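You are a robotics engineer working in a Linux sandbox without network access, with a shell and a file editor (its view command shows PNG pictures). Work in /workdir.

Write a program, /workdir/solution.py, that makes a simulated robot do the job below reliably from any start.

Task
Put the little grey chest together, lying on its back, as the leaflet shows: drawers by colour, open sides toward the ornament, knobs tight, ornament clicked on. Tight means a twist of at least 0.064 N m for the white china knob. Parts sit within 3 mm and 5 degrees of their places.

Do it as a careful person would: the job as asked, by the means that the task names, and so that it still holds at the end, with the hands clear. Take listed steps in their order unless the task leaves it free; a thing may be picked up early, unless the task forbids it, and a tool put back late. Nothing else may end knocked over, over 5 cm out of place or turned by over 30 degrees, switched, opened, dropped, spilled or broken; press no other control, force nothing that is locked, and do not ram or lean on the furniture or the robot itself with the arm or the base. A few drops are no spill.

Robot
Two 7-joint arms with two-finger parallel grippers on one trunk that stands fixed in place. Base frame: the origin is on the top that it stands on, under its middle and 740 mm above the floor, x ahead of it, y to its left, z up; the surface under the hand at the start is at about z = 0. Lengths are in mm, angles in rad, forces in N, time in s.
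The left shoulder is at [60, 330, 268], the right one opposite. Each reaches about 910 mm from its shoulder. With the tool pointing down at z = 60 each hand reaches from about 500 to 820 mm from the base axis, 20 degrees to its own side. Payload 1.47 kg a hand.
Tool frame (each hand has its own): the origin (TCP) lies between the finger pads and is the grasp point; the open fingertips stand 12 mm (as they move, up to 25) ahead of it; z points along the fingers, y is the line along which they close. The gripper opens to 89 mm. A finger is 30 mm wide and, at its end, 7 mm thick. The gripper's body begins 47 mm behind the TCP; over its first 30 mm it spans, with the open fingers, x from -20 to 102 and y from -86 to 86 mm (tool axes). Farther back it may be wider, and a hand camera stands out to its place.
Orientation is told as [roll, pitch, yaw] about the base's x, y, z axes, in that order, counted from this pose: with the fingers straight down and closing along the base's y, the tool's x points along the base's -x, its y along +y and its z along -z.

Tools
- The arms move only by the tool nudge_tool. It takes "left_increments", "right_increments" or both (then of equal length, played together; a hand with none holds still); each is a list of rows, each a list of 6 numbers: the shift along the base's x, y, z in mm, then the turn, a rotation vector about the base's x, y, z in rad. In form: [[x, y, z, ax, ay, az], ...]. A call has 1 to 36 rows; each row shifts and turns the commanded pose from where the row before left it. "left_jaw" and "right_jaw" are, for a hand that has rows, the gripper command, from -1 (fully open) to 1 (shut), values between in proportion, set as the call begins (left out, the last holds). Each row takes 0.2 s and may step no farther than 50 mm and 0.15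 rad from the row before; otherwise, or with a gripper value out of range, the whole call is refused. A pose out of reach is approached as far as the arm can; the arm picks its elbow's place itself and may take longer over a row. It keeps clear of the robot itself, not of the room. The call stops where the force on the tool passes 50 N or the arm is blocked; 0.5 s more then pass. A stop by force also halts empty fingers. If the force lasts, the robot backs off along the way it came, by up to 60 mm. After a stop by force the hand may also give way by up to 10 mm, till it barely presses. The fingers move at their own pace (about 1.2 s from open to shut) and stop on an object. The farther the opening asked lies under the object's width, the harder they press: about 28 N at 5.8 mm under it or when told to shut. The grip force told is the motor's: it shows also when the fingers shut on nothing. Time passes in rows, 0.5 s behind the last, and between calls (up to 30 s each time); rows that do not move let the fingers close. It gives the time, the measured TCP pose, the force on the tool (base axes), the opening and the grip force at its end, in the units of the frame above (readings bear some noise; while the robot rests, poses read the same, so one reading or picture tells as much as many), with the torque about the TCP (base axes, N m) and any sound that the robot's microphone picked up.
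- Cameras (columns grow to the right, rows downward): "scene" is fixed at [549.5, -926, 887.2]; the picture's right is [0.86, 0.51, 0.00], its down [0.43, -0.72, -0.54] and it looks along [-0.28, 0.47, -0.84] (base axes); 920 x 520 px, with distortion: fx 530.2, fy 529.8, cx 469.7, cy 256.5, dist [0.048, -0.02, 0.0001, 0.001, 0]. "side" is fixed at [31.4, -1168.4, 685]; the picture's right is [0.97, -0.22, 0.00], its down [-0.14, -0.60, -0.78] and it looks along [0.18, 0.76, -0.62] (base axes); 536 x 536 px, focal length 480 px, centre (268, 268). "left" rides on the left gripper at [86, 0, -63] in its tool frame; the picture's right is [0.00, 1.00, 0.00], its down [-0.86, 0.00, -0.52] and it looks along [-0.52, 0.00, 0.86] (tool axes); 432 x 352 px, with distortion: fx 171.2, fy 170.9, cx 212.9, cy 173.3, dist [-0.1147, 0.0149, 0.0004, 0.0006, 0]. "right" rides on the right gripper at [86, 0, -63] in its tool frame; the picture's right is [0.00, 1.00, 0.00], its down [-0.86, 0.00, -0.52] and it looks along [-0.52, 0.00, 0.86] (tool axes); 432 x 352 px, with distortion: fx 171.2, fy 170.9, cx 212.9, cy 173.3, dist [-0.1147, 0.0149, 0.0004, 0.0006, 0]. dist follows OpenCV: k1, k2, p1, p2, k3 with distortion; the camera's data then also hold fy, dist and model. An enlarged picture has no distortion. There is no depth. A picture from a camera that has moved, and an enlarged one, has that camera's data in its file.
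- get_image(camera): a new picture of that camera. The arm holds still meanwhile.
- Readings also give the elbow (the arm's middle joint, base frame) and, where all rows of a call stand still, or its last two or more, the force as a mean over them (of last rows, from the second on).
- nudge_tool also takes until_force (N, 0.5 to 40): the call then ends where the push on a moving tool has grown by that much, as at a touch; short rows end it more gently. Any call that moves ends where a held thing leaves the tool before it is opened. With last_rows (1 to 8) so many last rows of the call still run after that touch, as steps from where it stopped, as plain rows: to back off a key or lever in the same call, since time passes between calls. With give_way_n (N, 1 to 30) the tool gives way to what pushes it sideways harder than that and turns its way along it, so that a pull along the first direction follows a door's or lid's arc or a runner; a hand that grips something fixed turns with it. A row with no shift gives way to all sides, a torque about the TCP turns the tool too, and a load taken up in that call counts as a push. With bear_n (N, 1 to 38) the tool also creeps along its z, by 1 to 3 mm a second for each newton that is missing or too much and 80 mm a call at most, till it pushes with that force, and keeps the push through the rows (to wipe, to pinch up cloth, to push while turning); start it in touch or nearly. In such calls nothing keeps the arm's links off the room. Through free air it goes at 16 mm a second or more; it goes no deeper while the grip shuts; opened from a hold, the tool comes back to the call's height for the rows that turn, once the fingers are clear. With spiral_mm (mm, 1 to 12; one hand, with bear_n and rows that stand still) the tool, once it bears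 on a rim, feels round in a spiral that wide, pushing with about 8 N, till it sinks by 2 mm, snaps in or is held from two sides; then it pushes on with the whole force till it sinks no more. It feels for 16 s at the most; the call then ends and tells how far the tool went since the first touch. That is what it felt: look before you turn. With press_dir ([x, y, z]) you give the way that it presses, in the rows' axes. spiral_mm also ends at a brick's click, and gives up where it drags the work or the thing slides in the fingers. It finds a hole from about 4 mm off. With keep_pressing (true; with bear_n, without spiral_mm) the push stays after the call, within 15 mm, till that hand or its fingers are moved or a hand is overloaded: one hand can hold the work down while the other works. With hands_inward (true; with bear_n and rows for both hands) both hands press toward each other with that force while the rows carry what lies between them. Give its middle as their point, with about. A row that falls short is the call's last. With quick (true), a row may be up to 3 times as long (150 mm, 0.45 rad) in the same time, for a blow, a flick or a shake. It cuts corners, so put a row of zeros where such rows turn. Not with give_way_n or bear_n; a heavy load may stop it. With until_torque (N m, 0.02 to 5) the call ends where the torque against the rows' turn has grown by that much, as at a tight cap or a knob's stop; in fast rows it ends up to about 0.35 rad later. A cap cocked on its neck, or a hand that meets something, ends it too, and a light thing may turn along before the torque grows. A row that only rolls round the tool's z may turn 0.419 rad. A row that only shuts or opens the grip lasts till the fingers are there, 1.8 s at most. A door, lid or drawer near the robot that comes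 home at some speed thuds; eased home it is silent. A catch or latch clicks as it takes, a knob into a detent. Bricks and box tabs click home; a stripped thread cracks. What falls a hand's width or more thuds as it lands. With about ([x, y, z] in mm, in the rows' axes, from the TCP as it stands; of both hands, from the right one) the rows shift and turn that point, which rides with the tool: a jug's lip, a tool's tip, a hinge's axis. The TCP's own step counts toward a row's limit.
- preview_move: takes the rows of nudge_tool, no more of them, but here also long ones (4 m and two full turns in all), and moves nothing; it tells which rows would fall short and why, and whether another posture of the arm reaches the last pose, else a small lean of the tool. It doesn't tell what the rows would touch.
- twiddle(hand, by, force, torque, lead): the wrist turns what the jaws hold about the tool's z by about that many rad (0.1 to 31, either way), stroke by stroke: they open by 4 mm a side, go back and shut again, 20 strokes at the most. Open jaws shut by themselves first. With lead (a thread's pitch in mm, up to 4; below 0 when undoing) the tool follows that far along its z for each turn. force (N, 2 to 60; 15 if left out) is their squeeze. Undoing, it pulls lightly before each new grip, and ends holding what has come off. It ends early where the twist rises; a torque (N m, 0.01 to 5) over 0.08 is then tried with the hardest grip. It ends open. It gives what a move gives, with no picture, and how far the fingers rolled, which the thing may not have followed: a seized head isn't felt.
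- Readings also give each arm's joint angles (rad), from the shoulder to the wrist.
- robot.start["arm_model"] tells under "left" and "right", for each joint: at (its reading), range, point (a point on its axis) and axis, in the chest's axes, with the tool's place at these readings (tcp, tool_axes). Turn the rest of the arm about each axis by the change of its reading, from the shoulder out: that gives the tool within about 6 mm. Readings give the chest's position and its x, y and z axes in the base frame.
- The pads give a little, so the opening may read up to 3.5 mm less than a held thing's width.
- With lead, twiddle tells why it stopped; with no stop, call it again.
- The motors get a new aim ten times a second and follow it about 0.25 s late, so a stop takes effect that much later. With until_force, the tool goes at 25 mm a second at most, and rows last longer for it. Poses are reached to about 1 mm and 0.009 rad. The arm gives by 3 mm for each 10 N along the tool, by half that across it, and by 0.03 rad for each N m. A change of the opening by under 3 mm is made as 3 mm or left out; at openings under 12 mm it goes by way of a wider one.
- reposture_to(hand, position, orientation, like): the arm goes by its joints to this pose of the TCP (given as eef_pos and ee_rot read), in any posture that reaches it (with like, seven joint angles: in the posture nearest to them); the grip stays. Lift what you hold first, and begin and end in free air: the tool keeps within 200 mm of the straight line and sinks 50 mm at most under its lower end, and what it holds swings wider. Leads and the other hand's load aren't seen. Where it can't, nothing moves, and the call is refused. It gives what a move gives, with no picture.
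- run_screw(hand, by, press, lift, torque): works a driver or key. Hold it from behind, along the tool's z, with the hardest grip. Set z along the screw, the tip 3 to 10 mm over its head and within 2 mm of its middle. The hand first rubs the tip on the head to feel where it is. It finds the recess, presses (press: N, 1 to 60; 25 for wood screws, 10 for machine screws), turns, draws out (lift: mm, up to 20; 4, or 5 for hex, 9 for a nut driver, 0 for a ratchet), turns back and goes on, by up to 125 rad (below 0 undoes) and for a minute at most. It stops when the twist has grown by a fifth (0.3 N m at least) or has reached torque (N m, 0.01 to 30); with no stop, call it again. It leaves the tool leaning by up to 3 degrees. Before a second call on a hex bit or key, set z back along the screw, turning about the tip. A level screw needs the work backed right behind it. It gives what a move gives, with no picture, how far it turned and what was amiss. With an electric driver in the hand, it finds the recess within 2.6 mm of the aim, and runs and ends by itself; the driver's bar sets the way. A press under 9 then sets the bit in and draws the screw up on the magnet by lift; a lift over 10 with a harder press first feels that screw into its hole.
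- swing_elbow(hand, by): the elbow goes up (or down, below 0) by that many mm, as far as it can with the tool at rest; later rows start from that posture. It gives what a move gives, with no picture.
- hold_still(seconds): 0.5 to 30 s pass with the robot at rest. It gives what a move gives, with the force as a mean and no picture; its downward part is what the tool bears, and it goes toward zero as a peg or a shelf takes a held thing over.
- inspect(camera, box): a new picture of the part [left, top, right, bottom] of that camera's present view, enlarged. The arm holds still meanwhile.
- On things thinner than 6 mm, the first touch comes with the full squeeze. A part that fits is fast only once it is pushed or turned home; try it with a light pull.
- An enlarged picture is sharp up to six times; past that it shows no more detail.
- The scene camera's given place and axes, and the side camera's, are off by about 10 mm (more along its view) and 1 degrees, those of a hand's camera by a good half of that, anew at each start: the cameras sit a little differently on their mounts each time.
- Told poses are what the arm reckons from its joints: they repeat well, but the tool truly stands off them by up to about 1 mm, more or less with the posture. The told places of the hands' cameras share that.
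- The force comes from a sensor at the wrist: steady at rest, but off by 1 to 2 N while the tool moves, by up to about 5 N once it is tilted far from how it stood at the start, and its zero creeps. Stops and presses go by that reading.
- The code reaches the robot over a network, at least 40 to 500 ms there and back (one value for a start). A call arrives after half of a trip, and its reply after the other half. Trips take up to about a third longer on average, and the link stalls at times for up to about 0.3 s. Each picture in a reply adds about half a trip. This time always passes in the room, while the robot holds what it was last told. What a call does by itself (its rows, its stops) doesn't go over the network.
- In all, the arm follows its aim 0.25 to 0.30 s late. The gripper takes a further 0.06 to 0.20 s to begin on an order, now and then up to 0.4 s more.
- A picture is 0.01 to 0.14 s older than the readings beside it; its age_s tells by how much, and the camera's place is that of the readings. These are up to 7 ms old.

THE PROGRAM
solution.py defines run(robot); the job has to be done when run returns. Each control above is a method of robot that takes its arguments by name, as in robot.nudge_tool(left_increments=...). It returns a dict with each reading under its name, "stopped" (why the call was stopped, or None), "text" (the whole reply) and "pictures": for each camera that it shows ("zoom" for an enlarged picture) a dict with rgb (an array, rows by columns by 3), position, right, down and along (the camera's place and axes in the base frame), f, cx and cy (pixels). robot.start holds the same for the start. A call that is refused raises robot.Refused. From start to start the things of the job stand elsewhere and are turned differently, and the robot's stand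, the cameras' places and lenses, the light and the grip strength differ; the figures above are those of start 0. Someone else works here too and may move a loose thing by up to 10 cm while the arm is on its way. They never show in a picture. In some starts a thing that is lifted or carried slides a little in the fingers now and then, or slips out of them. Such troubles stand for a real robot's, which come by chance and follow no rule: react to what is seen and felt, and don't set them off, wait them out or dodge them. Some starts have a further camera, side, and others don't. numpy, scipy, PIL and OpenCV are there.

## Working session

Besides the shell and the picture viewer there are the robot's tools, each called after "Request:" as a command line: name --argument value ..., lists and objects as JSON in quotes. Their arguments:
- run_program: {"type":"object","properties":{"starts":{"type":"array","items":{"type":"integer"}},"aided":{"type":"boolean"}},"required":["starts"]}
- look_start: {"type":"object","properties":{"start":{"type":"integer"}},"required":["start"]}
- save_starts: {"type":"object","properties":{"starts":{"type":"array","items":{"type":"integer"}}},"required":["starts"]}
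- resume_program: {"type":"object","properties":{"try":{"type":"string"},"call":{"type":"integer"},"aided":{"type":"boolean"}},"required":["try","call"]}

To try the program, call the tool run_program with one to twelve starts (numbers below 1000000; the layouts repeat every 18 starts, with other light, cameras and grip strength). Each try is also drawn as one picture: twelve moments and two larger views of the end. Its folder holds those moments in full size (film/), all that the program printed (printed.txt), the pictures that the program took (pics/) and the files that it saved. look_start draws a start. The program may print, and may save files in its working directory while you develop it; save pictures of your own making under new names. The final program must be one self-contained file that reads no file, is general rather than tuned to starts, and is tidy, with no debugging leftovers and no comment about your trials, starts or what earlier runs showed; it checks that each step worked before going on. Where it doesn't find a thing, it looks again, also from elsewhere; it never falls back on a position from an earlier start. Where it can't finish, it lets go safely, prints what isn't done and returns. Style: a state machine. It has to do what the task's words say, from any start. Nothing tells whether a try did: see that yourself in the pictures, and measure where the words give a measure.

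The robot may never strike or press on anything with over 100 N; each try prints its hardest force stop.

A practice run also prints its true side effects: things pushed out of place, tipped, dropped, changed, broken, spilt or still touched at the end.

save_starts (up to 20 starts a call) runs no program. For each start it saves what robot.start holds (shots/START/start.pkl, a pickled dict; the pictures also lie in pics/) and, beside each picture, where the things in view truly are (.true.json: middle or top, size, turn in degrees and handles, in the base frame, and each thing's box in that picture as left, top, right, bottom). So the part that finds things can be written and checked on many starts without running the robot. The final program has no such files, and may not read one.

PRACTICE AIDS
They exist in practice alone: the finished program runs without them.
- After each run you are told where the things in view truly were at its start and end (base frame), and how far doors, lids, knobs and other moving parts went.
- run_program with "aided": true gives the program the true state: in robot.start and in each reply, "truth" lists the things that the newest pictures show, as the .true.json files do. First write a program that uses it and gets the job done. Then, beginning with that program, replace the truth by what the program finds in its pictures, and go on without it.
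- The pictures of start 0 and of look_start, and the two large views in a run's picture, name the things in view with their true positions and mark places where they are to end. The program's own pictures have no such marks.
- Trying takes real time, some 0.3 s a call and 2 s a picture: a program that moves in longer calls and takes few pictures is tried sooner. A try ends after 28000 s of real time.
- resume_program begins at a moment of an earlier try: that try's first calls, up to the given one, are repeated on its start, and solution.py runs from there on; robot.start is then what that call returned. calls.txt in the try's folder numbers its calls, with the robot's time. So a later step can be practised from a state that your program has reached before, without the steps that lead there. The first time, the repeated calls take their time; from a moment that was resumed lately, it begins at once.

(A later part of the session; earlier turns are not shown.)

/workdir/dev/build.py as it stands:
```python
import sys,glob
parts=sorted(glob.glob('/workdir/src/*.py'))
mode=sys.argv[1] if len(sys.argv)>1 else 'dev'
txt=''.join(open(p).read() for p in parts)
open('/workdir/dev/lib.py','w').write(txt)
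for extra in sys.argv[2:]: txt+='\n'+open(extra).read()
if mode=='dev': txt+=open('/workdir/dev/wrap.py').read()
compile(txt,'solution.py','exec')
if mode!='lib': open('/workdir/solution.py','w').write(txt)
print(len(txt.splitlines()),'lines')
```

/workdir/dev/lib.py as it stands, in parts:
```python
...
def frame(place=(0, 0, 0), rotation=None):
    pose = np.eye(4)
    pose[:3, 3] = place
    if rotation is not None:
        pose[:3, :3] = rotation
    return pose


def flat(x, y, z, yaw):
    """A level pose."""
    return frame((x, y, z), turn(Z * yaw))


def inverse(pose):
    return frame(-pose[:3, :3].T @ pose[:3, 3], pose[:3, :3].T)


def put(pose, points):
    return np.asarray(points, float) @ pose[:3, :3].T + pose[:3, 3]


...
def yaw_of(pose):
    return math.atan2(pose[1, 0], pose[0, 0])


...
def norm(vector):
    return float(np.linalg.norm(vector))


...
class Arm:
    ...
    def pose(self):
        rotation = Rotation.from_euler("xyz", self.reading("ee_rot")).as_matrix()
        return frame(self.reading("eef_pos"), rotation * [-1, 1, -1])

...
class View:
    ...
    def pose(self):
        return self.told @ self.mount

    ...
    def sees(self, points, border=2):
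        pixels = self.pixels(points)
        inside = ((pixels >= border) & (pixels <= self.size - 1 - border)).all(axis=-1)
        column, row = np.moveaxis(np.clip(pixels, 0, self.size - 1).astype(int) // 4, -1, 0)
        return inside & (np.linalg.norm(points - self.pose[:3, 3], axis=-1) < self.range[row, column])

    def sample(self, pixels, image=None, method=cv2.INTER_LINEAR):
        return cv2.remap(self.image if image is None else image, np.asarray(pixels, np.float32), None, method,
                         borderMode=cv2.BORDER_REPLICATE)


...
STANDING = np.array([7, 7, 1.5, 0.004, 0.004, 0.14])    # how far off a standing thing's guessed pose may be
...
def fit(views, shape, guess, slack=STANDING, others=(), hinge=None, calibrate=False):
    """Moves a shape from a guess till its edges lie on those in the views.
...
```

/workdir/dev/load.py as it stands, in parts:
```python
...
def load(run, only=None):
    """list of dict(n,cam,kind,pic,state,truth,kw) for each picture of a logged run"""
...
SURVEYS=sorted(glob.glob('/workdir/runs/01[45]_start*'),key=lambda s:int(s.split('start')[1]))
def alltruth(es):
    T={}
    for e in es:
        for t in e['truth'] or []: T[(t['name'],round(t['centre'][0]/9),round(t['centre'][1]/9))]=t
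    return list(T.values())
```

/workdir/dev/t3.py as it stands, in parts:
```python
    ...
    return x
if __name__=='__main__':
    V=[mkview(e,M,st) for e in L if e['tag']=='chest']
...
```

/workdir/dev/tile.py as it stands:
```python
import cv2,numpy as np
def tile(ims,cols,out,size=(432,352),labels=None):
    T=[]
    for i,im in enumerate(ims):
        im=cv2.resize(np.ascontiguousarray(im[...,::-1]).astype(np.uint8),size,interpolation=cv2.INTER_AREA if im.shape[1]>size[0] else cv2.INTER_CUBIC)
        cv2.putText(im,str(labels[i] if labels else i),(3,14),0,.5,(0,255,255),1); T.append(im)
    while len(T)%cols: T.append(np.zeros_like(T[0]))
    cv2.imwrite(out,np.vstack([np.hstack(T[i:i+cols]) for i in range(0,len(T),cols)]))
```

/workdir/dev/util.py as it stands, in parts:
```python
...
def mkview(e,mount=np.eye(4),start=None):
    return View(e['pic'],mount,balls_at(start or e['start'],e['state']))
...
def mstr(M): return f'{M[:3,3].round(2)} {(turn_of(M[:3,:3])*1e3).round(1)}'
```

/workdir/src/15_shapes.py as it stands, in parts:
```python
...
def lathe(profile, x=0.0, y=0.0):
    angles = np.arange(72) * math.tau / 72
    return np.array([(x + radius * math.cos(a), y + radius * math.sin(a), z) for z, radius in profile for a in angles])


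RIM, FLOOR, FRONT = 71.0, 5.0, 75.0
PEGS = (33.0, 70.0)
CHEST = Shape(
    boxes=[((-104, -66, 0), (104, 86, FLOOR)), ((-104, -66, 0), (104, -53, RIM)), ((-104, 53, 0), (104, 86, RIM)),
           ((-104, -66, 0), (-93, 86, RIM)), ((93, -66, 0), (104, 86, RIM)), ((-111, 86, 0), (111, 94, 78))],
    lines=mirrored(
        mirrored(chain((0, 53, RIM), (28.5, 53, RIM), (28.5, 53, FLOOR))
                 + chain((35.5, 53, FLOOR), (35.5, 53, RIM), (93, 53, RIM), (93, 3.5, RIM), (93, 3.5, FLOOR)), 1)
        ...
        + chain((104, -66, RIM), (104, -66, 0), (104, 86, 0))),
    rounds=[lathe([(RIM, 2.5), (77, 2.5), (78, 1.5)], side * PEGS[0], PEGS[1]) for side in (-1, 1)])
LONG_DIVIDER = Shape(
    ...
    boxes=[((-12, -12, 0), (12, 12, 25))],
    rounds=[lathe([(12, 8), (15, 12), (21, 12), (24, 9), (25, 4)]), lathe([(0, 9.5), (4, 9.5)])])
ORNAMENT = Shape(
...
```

View /workdir/v/a.png

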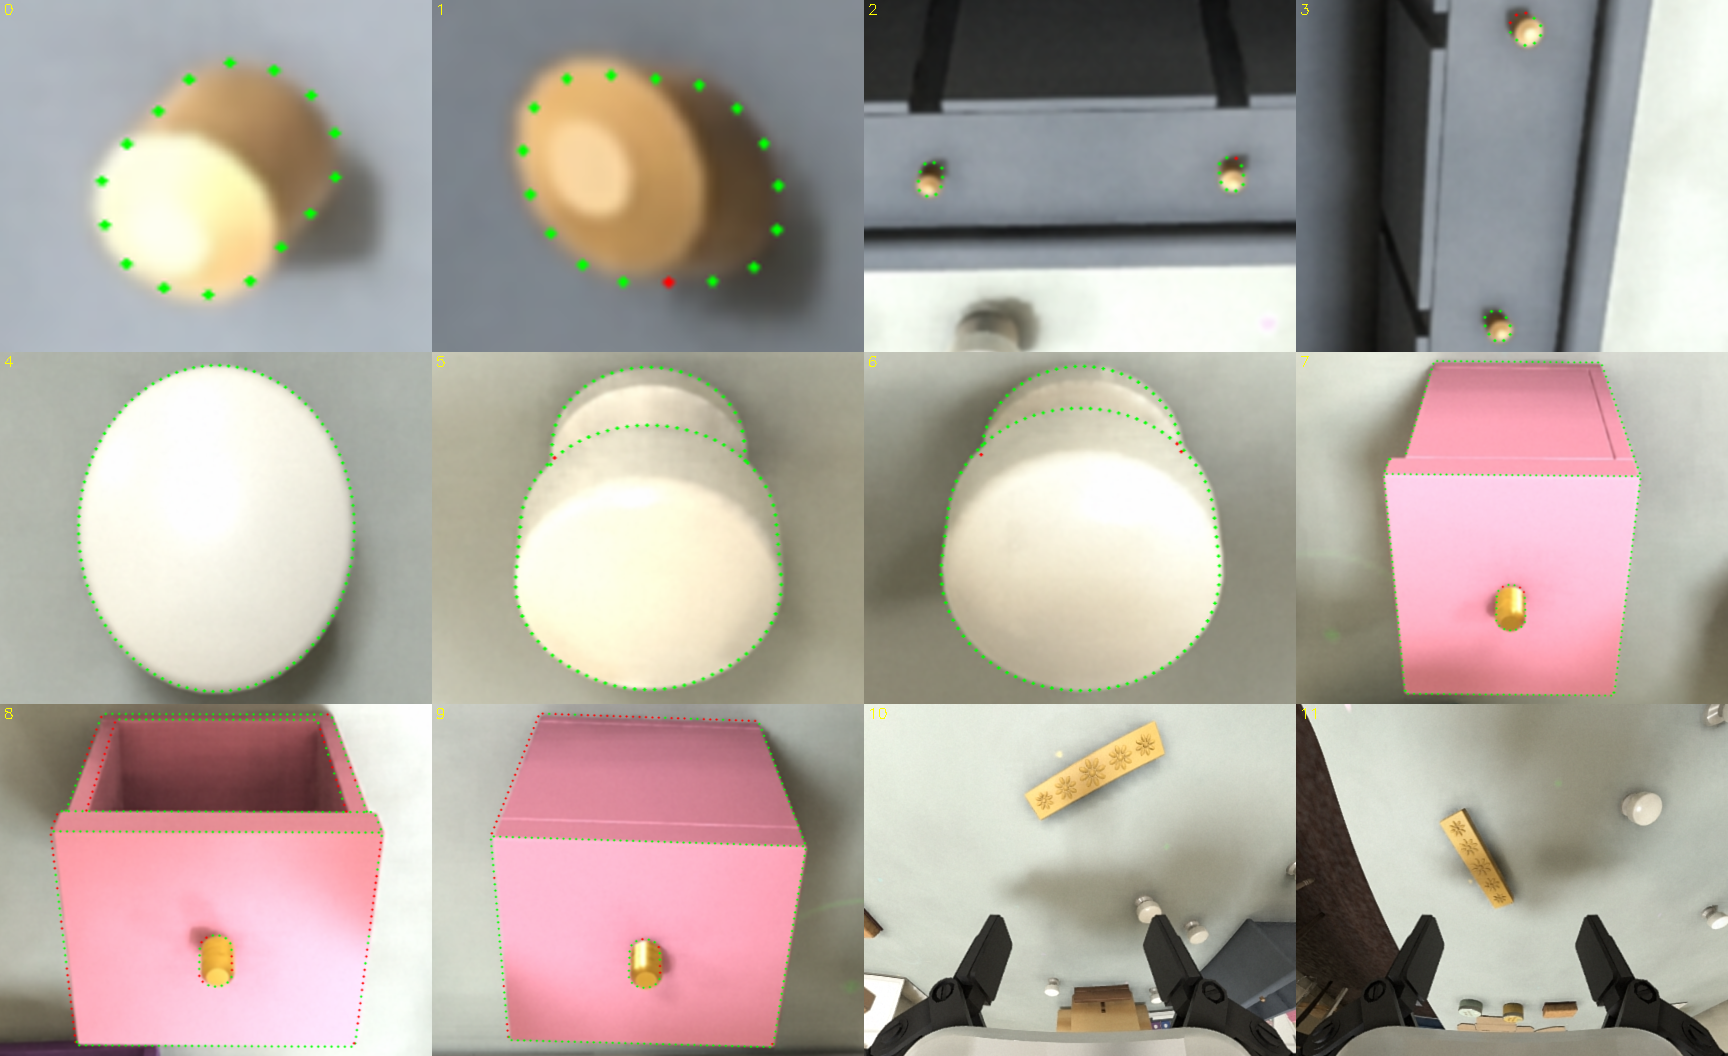

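```bash
cd /workdir; python - <<'E'
s=open('src/15_shapes.py').read()
s=s.replace("PEGS = (33.0, 70.0)","PEGS = (32.0, 70.5)").replace("lathe([(RIM, 2.5), (77, 2.5), (78, 1.5)]","lathe([(RIM, 2.5), (76.6, 2.5), (78, 1.1)]")
s=s.replace("lathe([(12, 8), (15, 12), (21, 12), (24, 9), (25, 4)]), lathe([(0, 9.5), (4, 9.5)])","lathe([(13.3, 11.85), (21.6, 11.85), (23.9, 10), (25, 4)]), lathe([(0, 9.45), (4, 9.45)])")
s+='''
# A colour is its (red over green, blue over green) logarithm, taken against the table's.
COLOURS = {"pink": (0.47, 0.19), "purple": (0.37, 0.53), "blue": (-0.32, 0.53), "teal": (-0.82, 0.04),
           "green": (-0.43, -0.50), "yellow": (0.20, -0.83), "wood": (0.27, -0.40), "gold": (0.22, -0.58)}
'''
open('src/15_shapes.py','w').write(s)
E
cat > src/32_find.py <<'E'


# ---------------------------------------------------------------- finding things from above

TABLE = np.array([[-80.0, -1000.0], [640.0, 860.0]])


def ramp(values, low, high):
    return np.clip((values - low) / (high - low), 0, 1)


def table_tone(view):
    """The logarithm of the table's colour in a view."""
    pixels = np.stack(np.meshgrid(np.arange(4, view.size[0], 8), np.arange(4, view.size[1], 8)), axis=-1)
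    rays, eye = view.rays(pixels), view.pose[:3, 3]
    places = eye + rays * (eye[2] / np.maximum(-rays[:, 2:], 0.05))
    on_table = view.sees(places) & (places[:, 0] > TABLE[0, 0]) & (places[:, 0] < 480) & (rays[:, 2] < -0.5)
    tones = np.log(view.sample(pixels).reshape(-1, 3)[on_table if on_table.sum() > 50 else slice(None)] + 3)
    apart = tones[:, None] - tones[::5]
    alike = (np.ptp(apart, axis=2) < 0.06) & (abs(apart[..., 1]) < 0.2)
    plain = np.exp(-np.ptp(tones[::5], axis=1) / 0.4) * np.exp(2 * tones[::5, 1])
    return np.median(tones[alike[:, np.argmax(alike.sum(axis=0) * plain)]], axis=0)


def likeness(tones, colour):
    """How much each pixel, given against the table's colour, looks like the named colour."""
    red, blue, light = tones[..., 0] - tones[..., 1], tones[..., 2] - tones[..., 1], tones.mean(axis=-1)
    if colour == "table":
        return ramp(-np.hypot(red, blue + 0.02), -0.14, -0.08) * ramp(light, -0.75, -0.55) * ramp(-light, -0.3, -0.2)
    if colour == "grey":
        return np.exp(-((red + 0.03) ** 2 + (blue - 0.12) ** 2) / 0.025) * ramp(-light, 0.15, 0.35)
    if colour == "white":
        around = cv2.medianBlur(np.clip(light * 100 + 128, 0, 255).astype(np.uint8), 31) / 100 - 1.28
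        return ramp(light - np.maximum(around, -0.5), 0.03, 0.22) * ramp(-np.hypot(red - 0.03, blue), -0.2, -0.1)
    wanted = complex(*COLOURS[colour])
    ratio = (red + 1j * blue) / wanted
    return np.exp(-(np.angle(ratio) / 0.3) ** 2) * ramp(abs(ratio), 0.4, 0.7)


def edge_field(image, faint):
    """Each pixel's edge as a vector of twice its angle, of length 1 where the edge is clear."""
    gx, gy = (cv2.Scharr(image, cv2.CV_32F, dx, 1 - dx, scale=1 / 32).reshape(*image.shape[:2], -1) for dx in (1, 0))
    total = (gx * gx + gy * gy).sum(axis=2) + faint ** 2
    return np.array([(gx * gx - gy * gy).sum(axis=2) / total, 2 * (gx * gy).sum(axis=2) / total])


class Plan:
    """The views laid over each other on a level plane, where whatever lies in that plane is sharp."""

    def __init__(self, views, height, region=TABLE, cell=2.0):
        self.cell, self.origin = cell, region[0]
        xs, ys = (np.arange(low, high, cell) for low, high in region.T)
        self.places = np.stack(np.meshgrid(xs, ys, [height]), axis=-1)[:, :, 0]
        self.layers = []
        for view in views:
            to_eye = view.pose[:3, 3] - self.places
            away = np.linalg.norm(to_eye, axis=2)
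            weight = view.sees(self.places) * (np.maximum(to_eye[..., 2], 0) / away) ** 2 * (300 / away) ** 2
            if weight.max() > 0.01:
                tones = np.log(view.sample(view.pixels(self.places)) + 3) - table_tone(view)
                self.layers.append((tones.astype(np.float32), weight.astype(np.float32)))
        self.weight = sum(weight for _, weight in self.layers) + np.full(self.places.shape[:2], 0.005, np.float32)
        self.edges = self.mean(lambda tones: edge_field(tones, 0.012 * cell)) + np.zeros((2, 1, 1), np.float32)

    def mean(self, measure):
        return sum(measure(tones) * weight for tones, weight in self.layers) / self.weight

    def stencil(self, shape, pose):
        """The shape's top, seen from above in this pose."""
        pieces = [put(pose, list(itertools.product(*box.T))) for box in shape.boxes]
        pieces = pieces if len(shape.lines) else [put(pose, body) for body in shape.rounds]
        half = int((max(np.linalg.norm(piece[:, :2], axis=1).max() for piece in pieces) + 14) / self.cell)
        fine = np.zeros((8 * half + 4, 8 * half + 4), np.uint8)
        for piece in pieces:
            if piece[:, 2].max() > self.places[0, 0, 2] - pose[2, 3] * 0 - 9:
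                corners = np.rint((piece[:, :2] / self.cell + half) * 4 + 1.5).astype(np.int32)
                cv2.fillConvexPoly(fine, cv2.convexHull(corners), 255)
        return cv2.resize(fine, None, fx=0.25, fy=0.25, interpolation=cv2.INTER_AREA).astype(np.float32) / 255

    def match(self, shape, rest, colour, yaws, count):
        """The best places for a shape that lies as in `rest`, as (score, pose), the best first."""
        coloured = np.float32(self.mean(lambda tones: likeness(tones, colour)))
        best, best_yaw = np.full(coloured.shape, -1.0), np.zeros(coloured.shape)
        for yaw in yaws:
            top = self.stencil(shape, flat(0, 0, 0, yaw) @ rest)
            away = ndimage.distance_transform_edt(~ndimage.binary_fill_holes(ndimage.binary_closing(top > 0.3)))
            ring = np.float32((away * self.cell > 3) & (away * self.cell < 13))
            lines = edge_field(cv2.GaussianBlur(top, (0, 0), 0.8), 0.15)
            score = cv2.filter2D(coloured, -1, top / top.sum() - 0.7 * ring / ring.sum())
            outline_score = sum(cv2.filter2D(np.float32(seen), -1, wanted / np.hypot(*lines).sum())
                                for seen, wanted in zip(self.edges, lines))
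            score = np.sqrt(np.maximum(score, 0) * np.maximum(outline_score, 0))
            best_yaw[score > best], best = yaw, np.maximum(score, best)
        peaks = np.argwhere((best == ndimage.maximum_filter(best, int(30 / self.cell))) & (best > 0.1))
        peaks = sorted(map(tuple, peaks), key=lambda at: -best[at])[:count]
        return [(best[at], flat(*self.places[at][:2], 0, best_yaw[at]) @ rest) for at in peaks]
E
python dev/build.py lib; cd dev; cat > t4.py <<'E'
from util import *
import sys
def tp(t,dy=0): return flat(*t['centre'][:2],0,np.radians(t['yaw']))@frame((0,dy,0))
def err(p,T,sym=2*np.pi): d=inverse(T)@p; return '%.1f,%.1f,%.1f,%.1fd'%(*d[:3,3],np.degrees((yaw_of(d)+sym/2)%sym-sym/2))
if __name__=='__main__':
  out={}
  for run in SURVEYS[int(sys.argv[1])::2]:
    es=[e for e in load(run) if e['cam']!='scene']; TT=alltruth(es); V=[mkview(e) for e in es]
    t=time.time()
    P=Plan(V,71,cell=4); c=P.match(CHEST,np.eye(4),'grey',np.arange(0,6.28,.08),3)
    T=tp([x for x in TT if 'chest' in x['name']][0],-7)
    s=run[-2:]+' '+' '.join('%.2f(%s)'%(a,err(p,T)) for a,p in c[:2])+' t%.1f'%(time.time()-t)
    M={}
    for h in('left','right'):
        W=[v for v,e in zip(V,es) if e['cam']==h and v.sees(put(T,CHEST.corners)).sum()>=5]
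        if not W: continue
        f=fit(W,CHEST,c[0][1],STANDING*[1,1,.5,1,1,1],calibrate=True); M[h]=f.mount
        s+=f'\n    {h} {len(W)} sup {f.support:.2f} w {f.worst:.2f} {err(f.pose,T)} {mstr(f.mount)}'
    print(s,flush=True); pickle.dump(M,open(run+'/mounts.pkl','wb'))
E
(OMP_NUM_THREADS=1 python t4.py 0 > /tmp/a.txt & OMP_NUM_THREADS=1 python t4.py 1 > /tmp/b.txt; wait); cat /tmp/a.txt /tmp/b.txt
```

```text
639 lines
18 0.58(-0.5,-0.1,0.0,1.5d) 0.51(-2.5,27.9,0.0,178.2d) t2.0
    left 2 sup 0.55 w 0.45 1.2,-2.5,-0.0,0.4d [-0.03  1.84 -1.48] [ 3.9 -5.8 -0.4]
    right 5 sup 0.83 w 0.79 -1.6,-1.1,0.1,-0.2d [ 2.13 -3.68  6.12] [-2.5 -0.4  1. ]
20 0.55(0.0,-9.0,0.0,0.0d) 0.30(-368.0,-281.0,0.0,0.0d) t1.9
    left 5 sup 0.65 w 0.50 0.7,-6.2,-0.1,-0.1d [ 0.3  -0.76 -2.02] [-5.3 -3.6 12.7]
    right 2 sup 0.83 w 0.81 2.3,-0.8,-0.2,-0.3d [-3.    4.3  -8.39] [-1.9  3.6  1.4]
22 0.63(1.0,2.0,0.0,0.4d) 0.53(1.0,30.0,0.0,177.1d) t1.9
    left 2 sup 0.68 w 0.52 -1.8,-0.4,0.1,-1.1d [-5.24 -4.71  0.91] [-4.1 -0.9  4.2]
    right 5 sup 0.85 w 0.80 -0.2,0.1,-0.1,-0.0d [ 2.14  3.59 -0.81] [ 6.6 -3.  -7.1]
24 0.55(-6.5,0.4,0.0,-0.8d) 0.50(-9.2,32.3,0.0,-177.5d) t1.9
    left 2 sup 0.58 w 0.55 -6.3,-6.8,0.0,-0.3d [2.98 1.25 4.33] [ 4.4 -5.  -6.4]
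    right 5 sup 0.76 w 0.54 -3.8,-0.2,0.1,-0.2d [-1.8  -1.56  4.92] [-9.1 -4.   3.9]
26 0.64(-1.5,0.1,0.0,-0.7d) 0.55(0.5,28.0,0.0,-179.4d) t2.0
    left 2 sup 0.63 w 0.53 -2.8,0.7,-0.1,-0.8d [ 0.58  1.01 -4.79] [ 1.9 -3.9 -0.3]
    right 5 sup 0.80 w 0.70 -0.9,1.3,0.0,-0.3d [ 1.27 -2.55  1.88] [ 0.6 -2.9  2.1]
28 0.57(-0.1,1.0,0.0,-0.6d) 0.49(0.4,29.0,0.0,-179.3d) t2.0
    left 4 sup 0.87 w 0.85 -0.0,-0.8,0.1,-0.4d [3.96 1.76 8.77] [ 1.6  1.8 -2.7]
    right 4 sup 0.66 w 0.39 5.5,-2.1,0.1,-0.4d [-2.34 -6.31  2.93] [-4.9  5.  -6. ]
30 0.54(5.4,-4.8,0.0,-2.1d) 0.46(4.3,27.2,0.0,179.1d) t1.8
    left 4 sup 0.66 w 0.32 2.9,-6.4,0.1,-0.6d [ 2.93 -3.82  3.03] [ -2.4 -13.2  -4.1]
    right 3 sup 0.57 w 0.28 6.9,-0.0,0.1,-0.5d [-0.93  1.49  5.95] [0.5 7.6 6.6]
32 0.54(-6.0,7.8,0.0,-2.1d) 0.49(-7.0,35.8,0.0,179.1d) t1.9
    left 5 sup 0.66 w 0.39 -6.2,6.7,0.0,0.4d [-2.02 -2.11  0.96] [-9.9  7.4  1.2]
    right 2 sup 0.87 w 0.86 0.0,1.9,0.0,0.0d [3.93 0.27 2.36] [ 2.6 -0.6  3.6]
34 0.56(2.8,-1.6,0.0,-0.1d) 0.51(4.9,27.5,0.0,178.7d) t2.0
    left 2 sup 0.53 w 0.50 2.5,-1.6,0.1,-0.8d [-0.83 -0.25  5.5 ] [0.  4.9 3.3]
    right 5 sup 0.87 w 0.81 0.6,0.1,0.3,-0.1d [ 3.77 -2.77 11.92] [-13.2  -1.9  -6.5]
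19 0.58(-0.8,-1.0,0.0,-1.0d) 0.50(-1.5,31.3,0.0,-179.7d) t2.0
    left 5 sup 0.81 w 0.76 -0.1,0.1,-0.1,-0.1d [-0.95 -1.52 -2.55] [-15.1   2.9  -8.7]
    right 2 sup 0.82 w 0.79 -2.7,-1.7,0.1,0.3d [-1.14  0.55  6.61] [ 1.4 -0.5  4.1]
21 0.61(-3.2,-2.9,0.0,-0.6d) 0.52(-2.7,25.0,0.0,-179.3d) t2.0
    left 5 sup 0.84 w 0.79 -0.5,-0.7,0.0,-0.2d [-0.22 -0.06  0.28] [ -3.3 -10.1  -3.2]
    right 3 sup 0.88 w 0.87 -1.7,-2.0,0.1,-0.3d [-1.34  1.03  7.91] [5.8 3.  1.4]
23 0.57(-3.7,3.6,0.0,-1.4d) 0.50(-2.3,31.9,0.0,179.8d) t2.0
    left 3 sup 0.69 w 0.48 0.3,7.0,-0.0,-0.2d [-0.28 -4.74 -2.4 ] [-10.7   8.9  -6.7]
    right 3 sup 0.67 w 0.34 -4.1,3.7,-0.0,-0.0d [-3.18  0.9  -0.49] [-1.9 14.   0.7]
25 0.58(-4.8,1.9,0.0,-1.3d) 0.51(-5.8,30.1,0.0,179.9d) t1.9
    left 4 sup 0.78 w 0.53 -1.7,-0.4,-0.1,0.3d [ 3.79 -0.29 -4.77] [-2.6  6.7  7.9]
    right 3 sup 0.88 w 0.83 -2.0,-1.0,0.1,0.5d [ 0.76 -3.21  6.81] [-3.1 -2.9  8.9]
27 0.55(-2.6,-1.1,0.0,-1.1d) 0.48(-4.3,30.8,0.0,-179.9d) t2.0
    left 3 sup 0.65 w 0.50 -0.3,-6.2,-0.1,-0.4d [-0.93  0.37 -7.  ] [ 3.4 -9.8 -1. ]
    right 4 sup 0.85 w 0.83 0.3,1.6,-0.0,-0.3d [-3.83  0.58  0.62] [ 6.6 -4.2 -6.5]
29 0.61(0.5,-6.0,0.0,0.8d) 0.54(-0.5,22.0,0.0,179.5d) t2.0
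    left 4 sup 0.70 w 0.59 0.3,-5.9,-0.2,0.3d [-11.02   0.12  -8.82] [ 1.2 25.2  1. ]
    right 3 sup 0.84 w 0.81 -1.0,0.4,0.2,-0.2d [-0.86 -2.03  8.95] [ 1.  -3.7  5.1]
31 0.59(0.0,1.0,0.0,0.4d) 0.48(0.0,29.0,0.0,-178.3d) t1.8
    left 2 sup 0.82 w 0.79 0.1,2.4,0.0,0.5d [1.49 1.18 1.47] [ 0.1 -0.3 -0.3]
    right 5 sup 0.86 w 0.81 -1.0,0.7,-0.1,0.1d [2.28 2.76 0.12] [ 0.4  6.9 -5.8]
33 0.60(1.9,5.9,0.0,1.6d) 0.52(3.6,37.9,0.0,-179.7d) t1.9
    left 3 sup 0.56 w 0.54 8.5,7.2,-0.1,1.3d [-8.21  1.98 -1.63] [  6.9  20.  -16. ]
    right 4 sup 0.69 w 0.58 0.6,7.6,0.0,0.4d [-4.35 -0.5   2.22] [-1.9 11.5 -8.8]
35 0.58(1.3,-1.9,0.0,2.2d) 0.52(1.3,26.4,0.0,-179.1d) t1.9
    left 4 sup 0.85 w 0.78 0.4,0.2,-0.2,0.2d [  3.43   1.4  -10.03] [-5.5 -1.2  2.5]
    right 4 sup 0.72 w 0.56 -0.5,-4.1,-0.2,-0.1d [-0.52  1.76 -7.84] [7.5 1.9 3. ]
```

```bash
cd /workdir; ls; ls src dev; wc -l src/* dev/*.py
```

```text
dev
pics
runs
shots
solution.py
src
start0
v
dev:
base.py
build.py
col.py
dump.py
kin.py
leaf.py
lib.py
load.py
m6.npy
meas.py
mont.py
p1.py
p2.py
t2.py
t3.py
t4.py
tile.py
truth0.pkl
util.py
wrap.py

src:
00_head.py
10_geom.py
15_shapes.py
20_arm.py
30_view.py
32_find.py
35_fit.py
   13 src/00_head.py
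   70 src/10_geom.py
   75 src/15_shapes.py
  151 src/20_arm.py
   57 src/30_view.py
   96 src/32_find.py
  177 src/35_fit.py
   48 dev/base.py
   10 dev/build.py
   31 dev/col.py
    7 dev/dump.py
   35 dev/kin.py
   22 dev/leaf.py
  639 dev/lib.py
   25 dev/load.py
   91 dev/meas.py
   13 dev/mont.py
   27 dev/p1.py
   19 dev/p2.py
   13 dev/t2.py
   50 dev/t3.py
   19 dev/t4.py
    8 dev/tile.py
   32 dev/util.py
   28 dev/wrap.py
 1756 total
```

```bash
cd /workdir; cat src/00_head.py src/10_geom.py src/15_shapes.py src/20_arm.py
```

```text
"""Puts the little grey chest together as its leaflet shows.

Lengths are in mm, angles in rad, forces in N; poses are 4 x 4 matrices in the base frame.
"""

import itertools
import math
from dataclasses import dataclass, field

import cv2
import numpy as np
from scipy import ndimage
from scipy.spatial.transform import Rotation


# ---------------------------------------------------------------- geometry

X, Y, Z = np.eye(3)


def turn(vector):
    """The rotation matrix of a rotation vector."""
    return cv2.Rodrigues(np.asarray(vector, float))[0]


def turn_of(matrix):
    """The rotation vector of a rotation matrix."""
    return Rotation.from_matrix(matrix).as_rotvec()


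def frame(place=(0, 0, 0), rotation=None):
    pose = np.eye(4)
    pose[:3, 3] = place
    if rotation is not None:
        pose[:3, :3] = rotation
    return pose


def flat(x, y, z, yaw):
    """A level pose."""
    return frame((x, y, z), turn(Z * yaw))


def inverse(pose):
    return frame(-pose[:3, :3].T @ pose[:3, 3], pose[:3, :3].T)


def put(pose, points):
    return np.asarray(points, float) @ pose[:3, :3].T + pose[:3, 3]


def shifted(pose, by):
    return frame(pose[:3, 3] + by, pose[:3, :3])


def yaw_of(pose):
    return math.atan2(pose[1, 0], pose[0, 0])


def wrap(angle):
    return (angle + math.pi) % math.tau - math.pi


def norm(vector):
    return float(np.linalg.norm(vector))


def heading(angle):
    return np.array([math.cos(angle), math.sin(angle), 0.0])


def pointing_down(place, camera_side, lean=0.0):
    """A tool pose; a positive lean tips the hand's body toward its camera's side."""
    return frame(place, turn(Z * camera_side) @ turn(Y * lean) @ np.diag([1.0, -1.0, -1.0]))


def difference(goal, pose):
    """The shift and the turn, in base axes, that take a pose to a goal."""
    return np.r_[goal[:3, 3] - pose[:3, 3], turn_of(goal[:3, :3] @ pose[:3, :3].T)]


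def unit(vectors):
    return vectors / np.maximum(np.linalg.norm(vectors, axis=-1, keepdims=True), 1e-9)


# ---------------------------------------------------------------- the parts and the leaflet's plan

@dataclass
class Shape:
    """A part's form, with its origin under its middle as it stands in the finished chest."""
    boxes: list                                   # (low, high) corners of its solid pieces
    lines: list = field(default_factory=list)     # the ends of its straight edges
    rounds: list = field(default_factory=list)    # points on its convex, round pieces

    def __post_init__(self):
        self.boxes = np.array(self.boxes, float)
        self.lines = np.array(self.lines, float).reshape(-1, 2, 3)
        self.low, self.high = self.boxes[:, 0].min(axis=0), self.boxes[:, 1].max(axis=0)
        self.middle = (self.low + self.high) / 2
        self.corners = np.array(list(itertools.product(*zip(self.low, self.high))))


def chain(*points):
    return list(zip(points, points[1:]))


def mirrored(lines, axis=0):
    return lines + [np.array(line, float) * (1 - 2 * np.eye(3)[axis]) for line in lines]


def prism(outline, half):
    """The edges of a board with this (x, z) outline, which is mirrored in x."""
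    face = chain(*[(x, half, z) for x, z in outline])
    return mirrored(mirrored(face, 1) + [((x, -half, z), (x, half, z)) for x, z in outline if x])


def lathe(profile, x=0.0, y=0.0):
    angles = np.arange(72) * math.tau / 72
    return np.array([(x + radius * math.cos(a), y + radius * math.sin(a), z) for z, radius in profile for a in angles])


RIM, FLOOR, FRONT = 71.0, 5.0, 75.0
PEGS = (32.0, 70.5)
CHEST = Shape(
    boxes=[((-104, -66, 0), (104, 86, FLOOR)), ((-104, -66, 0), (104, -53, RIM)), ((-104, 53, 0), (104, 86, RIM)),
           ((-104, -66, 0), (-93, 86, RIM)), ((93, -66, 0), (104, 86, RIM)), ((-111, 86, 0), (111, 94, 78))],
    lines=mirrored(
        mirrored(chain((0, 53, RIM), (28.5, 53, RIM), (28.5, 53, FLOOR))
                 + chain((35.5, 53, FLOOR), (35.5, 53, RIM), (93, 53, RIM), (93, 3.5, RIM), (93, 3.5, FLOOR)), 1)
        + chain((0, -66, RIM), (104, -66, RIM), (104, 86, RIM))
        + chain((104, -66, RIM), (104, -66, 0), (104, 86, 0))),
    rounds=[lathe([(RIM, 2.5), (76.6, 2.5), (78, 1.1)], side * PEGS[0], PEGS[1]) for side in (-1, 1)])
LONG_DIVIDER = Shape(
    boxes=[((-95.25, -3, 0), (95.25, 3, 33)), ((-28.5, -3, 0), (28.5, 3, 66)),
           ((-95.25, -3, 0), (-35.5, 3, 66)), ((35.5, -3, 0), (95.25, 3, 66))],
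    lines=prism([(0, 0), (95.25, 0), (95.25, 66), (35.5, 66), (35.5, 33), (28.5, 33), (28.5, 66), (0, 66)], 3))
SHORT_DIVIDER = Shape(
    boxes=[((-55.25, -3, 33), (55.25, 3, 66)), ((-55.25, -3, 0), (-3.5, 3, 66)), ((3.5, -3, 0), (55.25, 3, 66))],
    lines=prism([(0, 33), (3.5, 33), (3.5, 0), (55.25, 0), (55.25, 66), (0, 66)], 3))
DRAWER = Shape(
    boxes=[((-28.25, -24.25, 62), (28.25, 24.25, 70)), ((-28.25, -24.25, 0), (28.25, 21.25, 62))],
    lines=mirrored(
        chain((0, -24.25, 70), (28.25, -24.25, 70), (28.25, 24.25, 70), (0, 24.25, 70))
        + chain((28.25, 24.25, 70), (28.25, 24.25, 62), (0, 24.25, 62))
        + chain((28.25, -24.25, 70), (28.25, -24.25, 0), (28.25, 21.25, 0), (0, 21.25, 0))
        + chain((28.25, 21.25, 0), (28.25, 21.25, 62)) + chain((0, -24.25, 0), (28.25, -24.25, 0))
        + chain((0, 21.25, 4), (24.25, 21.25, 4), (24.25, 21.25, 62))),
    rounds=[lathe([(70, 3), (78, 3), (79, 2)])])
KNOB = Shape(
    boxes=[((-12, -12, 0), (12, 12, 25))],
    rounds=[lathe([(13.3, 11.85), (21.6, 11.85), (23.9, 10), (25, 4)]), lathe([(0, 9.45), (4, 9.45)])])
ORNAMENT = Shape(
    boxes=[((-49.75, -10.7, 0), (49.75, 10.7, 11))],
    lines=prism([(0, 0), (49.75, 0), (49.75, 11), (0, 11)], 10.7))

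# A colour is its (red over green, blue over green) logarithm, taken against the table's.
COLOURS = {"pink": (0.47, 0.19), "purple": (0.37, 0.53), "blue": (-0.32, 0.53), "teal": (-0.82, 0.04),
           "green": (-0.43, -0.50), "yellow": (0.20, -0.83), "wood": (0.27, -0.40), "gold": (0.22, -0.58)}


# ---------------------------------------------------------------- the arms

class Setback(Exception):
    """A step did not work out; the message tells what was seen or felt."""


@dataclass
class Block:
    """A box that the arms keep clear of."""
    pose: np.ndarray
    low: tuple
    high: tuple

    def distance(self, points):
        local = put(inverse(self.pose), points)
        out = np.maximum(self.low - local, local - self.high)
        return np.linalg.norm(np.maximum(out, 0), axis=1) + np.minimum(out.max(axis=1), 0)


def fingertips_ahead(width):
    """How far the fingertips stand ahead of the TCP; the fingers swing on 55 mm links."""
    return math.sqrt(55 ** 2 - (width / 2 - 8.9) ** 2) - 29.44


def hand_balls(width):
    """Balls (x, y, z, radius) in the tool frame that fill the hand and its camera."""
    tip, half = fingertips_ahead(width), width / 2
    balls = [(86, 0, -69, 22), (62, 0, -98, 16), (0, 0, -78, 34), (0, 0, -115, 50), (0, 0, -170, 48)]
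    for side in (-1, 1):
        for x in (-11.5, 0, 11.5):
            balls += [(x, side * (half + 3.5), tip - back, 3.5) for back in (3.5, 10)]
            balls += [(x * 0.8, side * (half + 5.5), tip - back, 5.5) for back in (19, 28)]
        balls += [(x, side * (half + 9), tip - 42, 10) for x in (-6, 6)]
        balls += [(0, side * (half + 14), tip - 58, 17), (0, side * (half / 2 + 42), -68, 21)]
    return np.array(balls)


def between(start, end, count, radius):
    return np.c_[np.linspace(start, end, count), np.full(count, radius)]


def gap_between(balls, others):
    apart = np.linalg.norm(balls[:, None, :3] - others[None, :, :3], axis=2)
    return (apart - balls[:, None, 3] - others[None, :, 3]).min()


class Arm:
    """One arm: its readings, its kinematics and its plain moves."""

    # The forearm's roll picks the posture; rolled over, the hand gets close to its own base.
    ROLLS = (0.0, 0.3, -0.3, 2.65, -2.65)

    def __init__(self, robot, name):
        self.robot, self.name, self.reply = robot, name, robot.start
        model = robot.start["arm_model"][name]
        trunk = frame(robot.start["chest position"], np.array(robot.start["chest axes"]).T)
        self.rest = np.array(model["at"], float)
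        self.low, self.high = np.array(model["range"], float).T
        self.points = put(trunk, model["point"])
        self.axes = np.array(model["axis"], float) @ trunk[:3, :3].T
        self.axes /= np.linalg.norm(self.axes, axis=1, keepdims=True)
        self.tool = trunk @ frame(model["tcp"], Rotation.from_matrix(np.array(model["tool_axes"]).T).as_matrix())
        self.base = self.points[0] * [1, 1, 0]
        self.side = np.sign(self.base[1])
        self.column = between(self.base + 20 * Z, self.points[0], 7, 52)

    def reading(self, what):
        return np.array(self.reply[f"{self.name}_{what}"], float)

    @property
    def pose(self):
        rotation = Rotation.from_euler("xyz", self.reading("ee_rot")).as_matrix()
        return frame(self.reading("eef_pos"), rotation * [-1, 1, -1])

    @property
    def joints(self):
        return self.reading("joint angles")

    @property
    def width(self):
        return float(self.reading("width"))

    def forward(self, joints):
        """The tool's pose and each joint's point and axis at these joint angles."""
        rotation, place, points, axes = np.eye(3), np.zeros(3), [], []
        for point, axis, angle in zip(self.points, self.axes, joints - self.rest):
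            points.append(rotation @ point + place)
            axes.append(rotation @ axis)
            rotation = rotation @ turn(axis * angle)
            place = points[-1] - rotation @ point
        return frame(place, rotation) @ self.tool, np.array(points), np.array(axes)

    def solve(self, goal, roll, seed=None):
        """Joint angles for a tool pose with this roll of the forearm, or None."""
        if seed is None:
            out = goal[:3, 3] - 150 * goal[:3, 2] - self.base
            bearing = math.atan2(out[1], out[0]) * self.axes[0, 2]
            swivel = -0.9 * np.sign(roll)
            rolled_over = (bearing - swivel, -0.4, swivel, 2.6, roll, -0.7, 0)
            seed = np.array(rolled_over if abs(roll) > 2 else (bearing, -0.1, 0, 2.0, roll, 1.0, 0), float)
            pose, _, axes = self.forward(seed)
            seed[6] += difference(goal, pose)[3:] @ axes[6]
        joints, free = np.array(seed), [0, 1, 2, 3, 5, 6]
        for _ in range(30):
            pose, points, axes = self.forward(joints)
            error = difference(goal, pose) * [1, 1, 1, 300, 300, 300]
            if norm(error) < 0.3:
                joints[[0, 2, 6]] = wrap(joints[[0, 2, 6]])
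                inside = (joints > self.low + 0.03) & (joints < self.high - 0.03)
                return joints if inside.all() and joints[3] > 0.35 else None
            slope = np.hstack([np.cross(axes, pose[:3, 3] - points), axes * 300])[free]
            step = np.linalg.solve(slope @ slope.T + 25 * np.eye(6), slope @ error)
            joints[free] += step / max(1, 2 * abs(step).max())
        return None

    def balls(self, joints, width):
        """Balls round the hand, and balls round the links above it."""
        pose, points, _ = self.forward(joints)
        hand = hand_balls(width)
        hand[:, :3] = put(pose, hand[:, :3])
        links = [between(points[1], points[2], 5, 70), between(points[3], points[4], 6, 65),
                 between(points[5], pose[:3, 3] - 235 * pose[:3, 2], 2, 52)]
        return hand, np.vstack(links)

    def call(self, control, **arguments):
        self.reply = getattr(self.robot, control)(**arguments)
        return self.reply

    def rows(self, rows, opening=None, **options):
        """Plays rows of increments; an opening in mm, if given, is set as they begin."""
        options[f"{self.name}_increments"] = np.asarray(rows, float).tolist()
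        if opening is not None:
            options[f"{self.name}_jaw"] = float(np.clip(1 - opening / 44.4, -1, 1))
        return self.call("nudge_tool", **options)

    def move(self, goal, step=20.0, **options):
        """Goes straight to a pose in rows of at most this step."""
        whole = difference(goal, self.pose)
        count = math.ceil(max(norm(whole[:3]) / step, norm(whole[3:]) / 0.12, 1))
        return self.rows([whole / min(count, 36)] * min(count, 36), **options)

    def set_opening(self, opening):
        return self.rows([np.zeros(6)], opening)

    def reposture(self, joints, goal=None):
        goal = self.forward(joints)[0] if goal is None else goal
        angles = Rotation.from_matrix(goal[:3, :3] * [-1, 1, -1]).as_euler("xyz")
        return self.call("reposture_to", hand=self.name, position=goal[:3, 3].tolist(),
                         orientation=angles.tolist(), like=joints.tolist())
```

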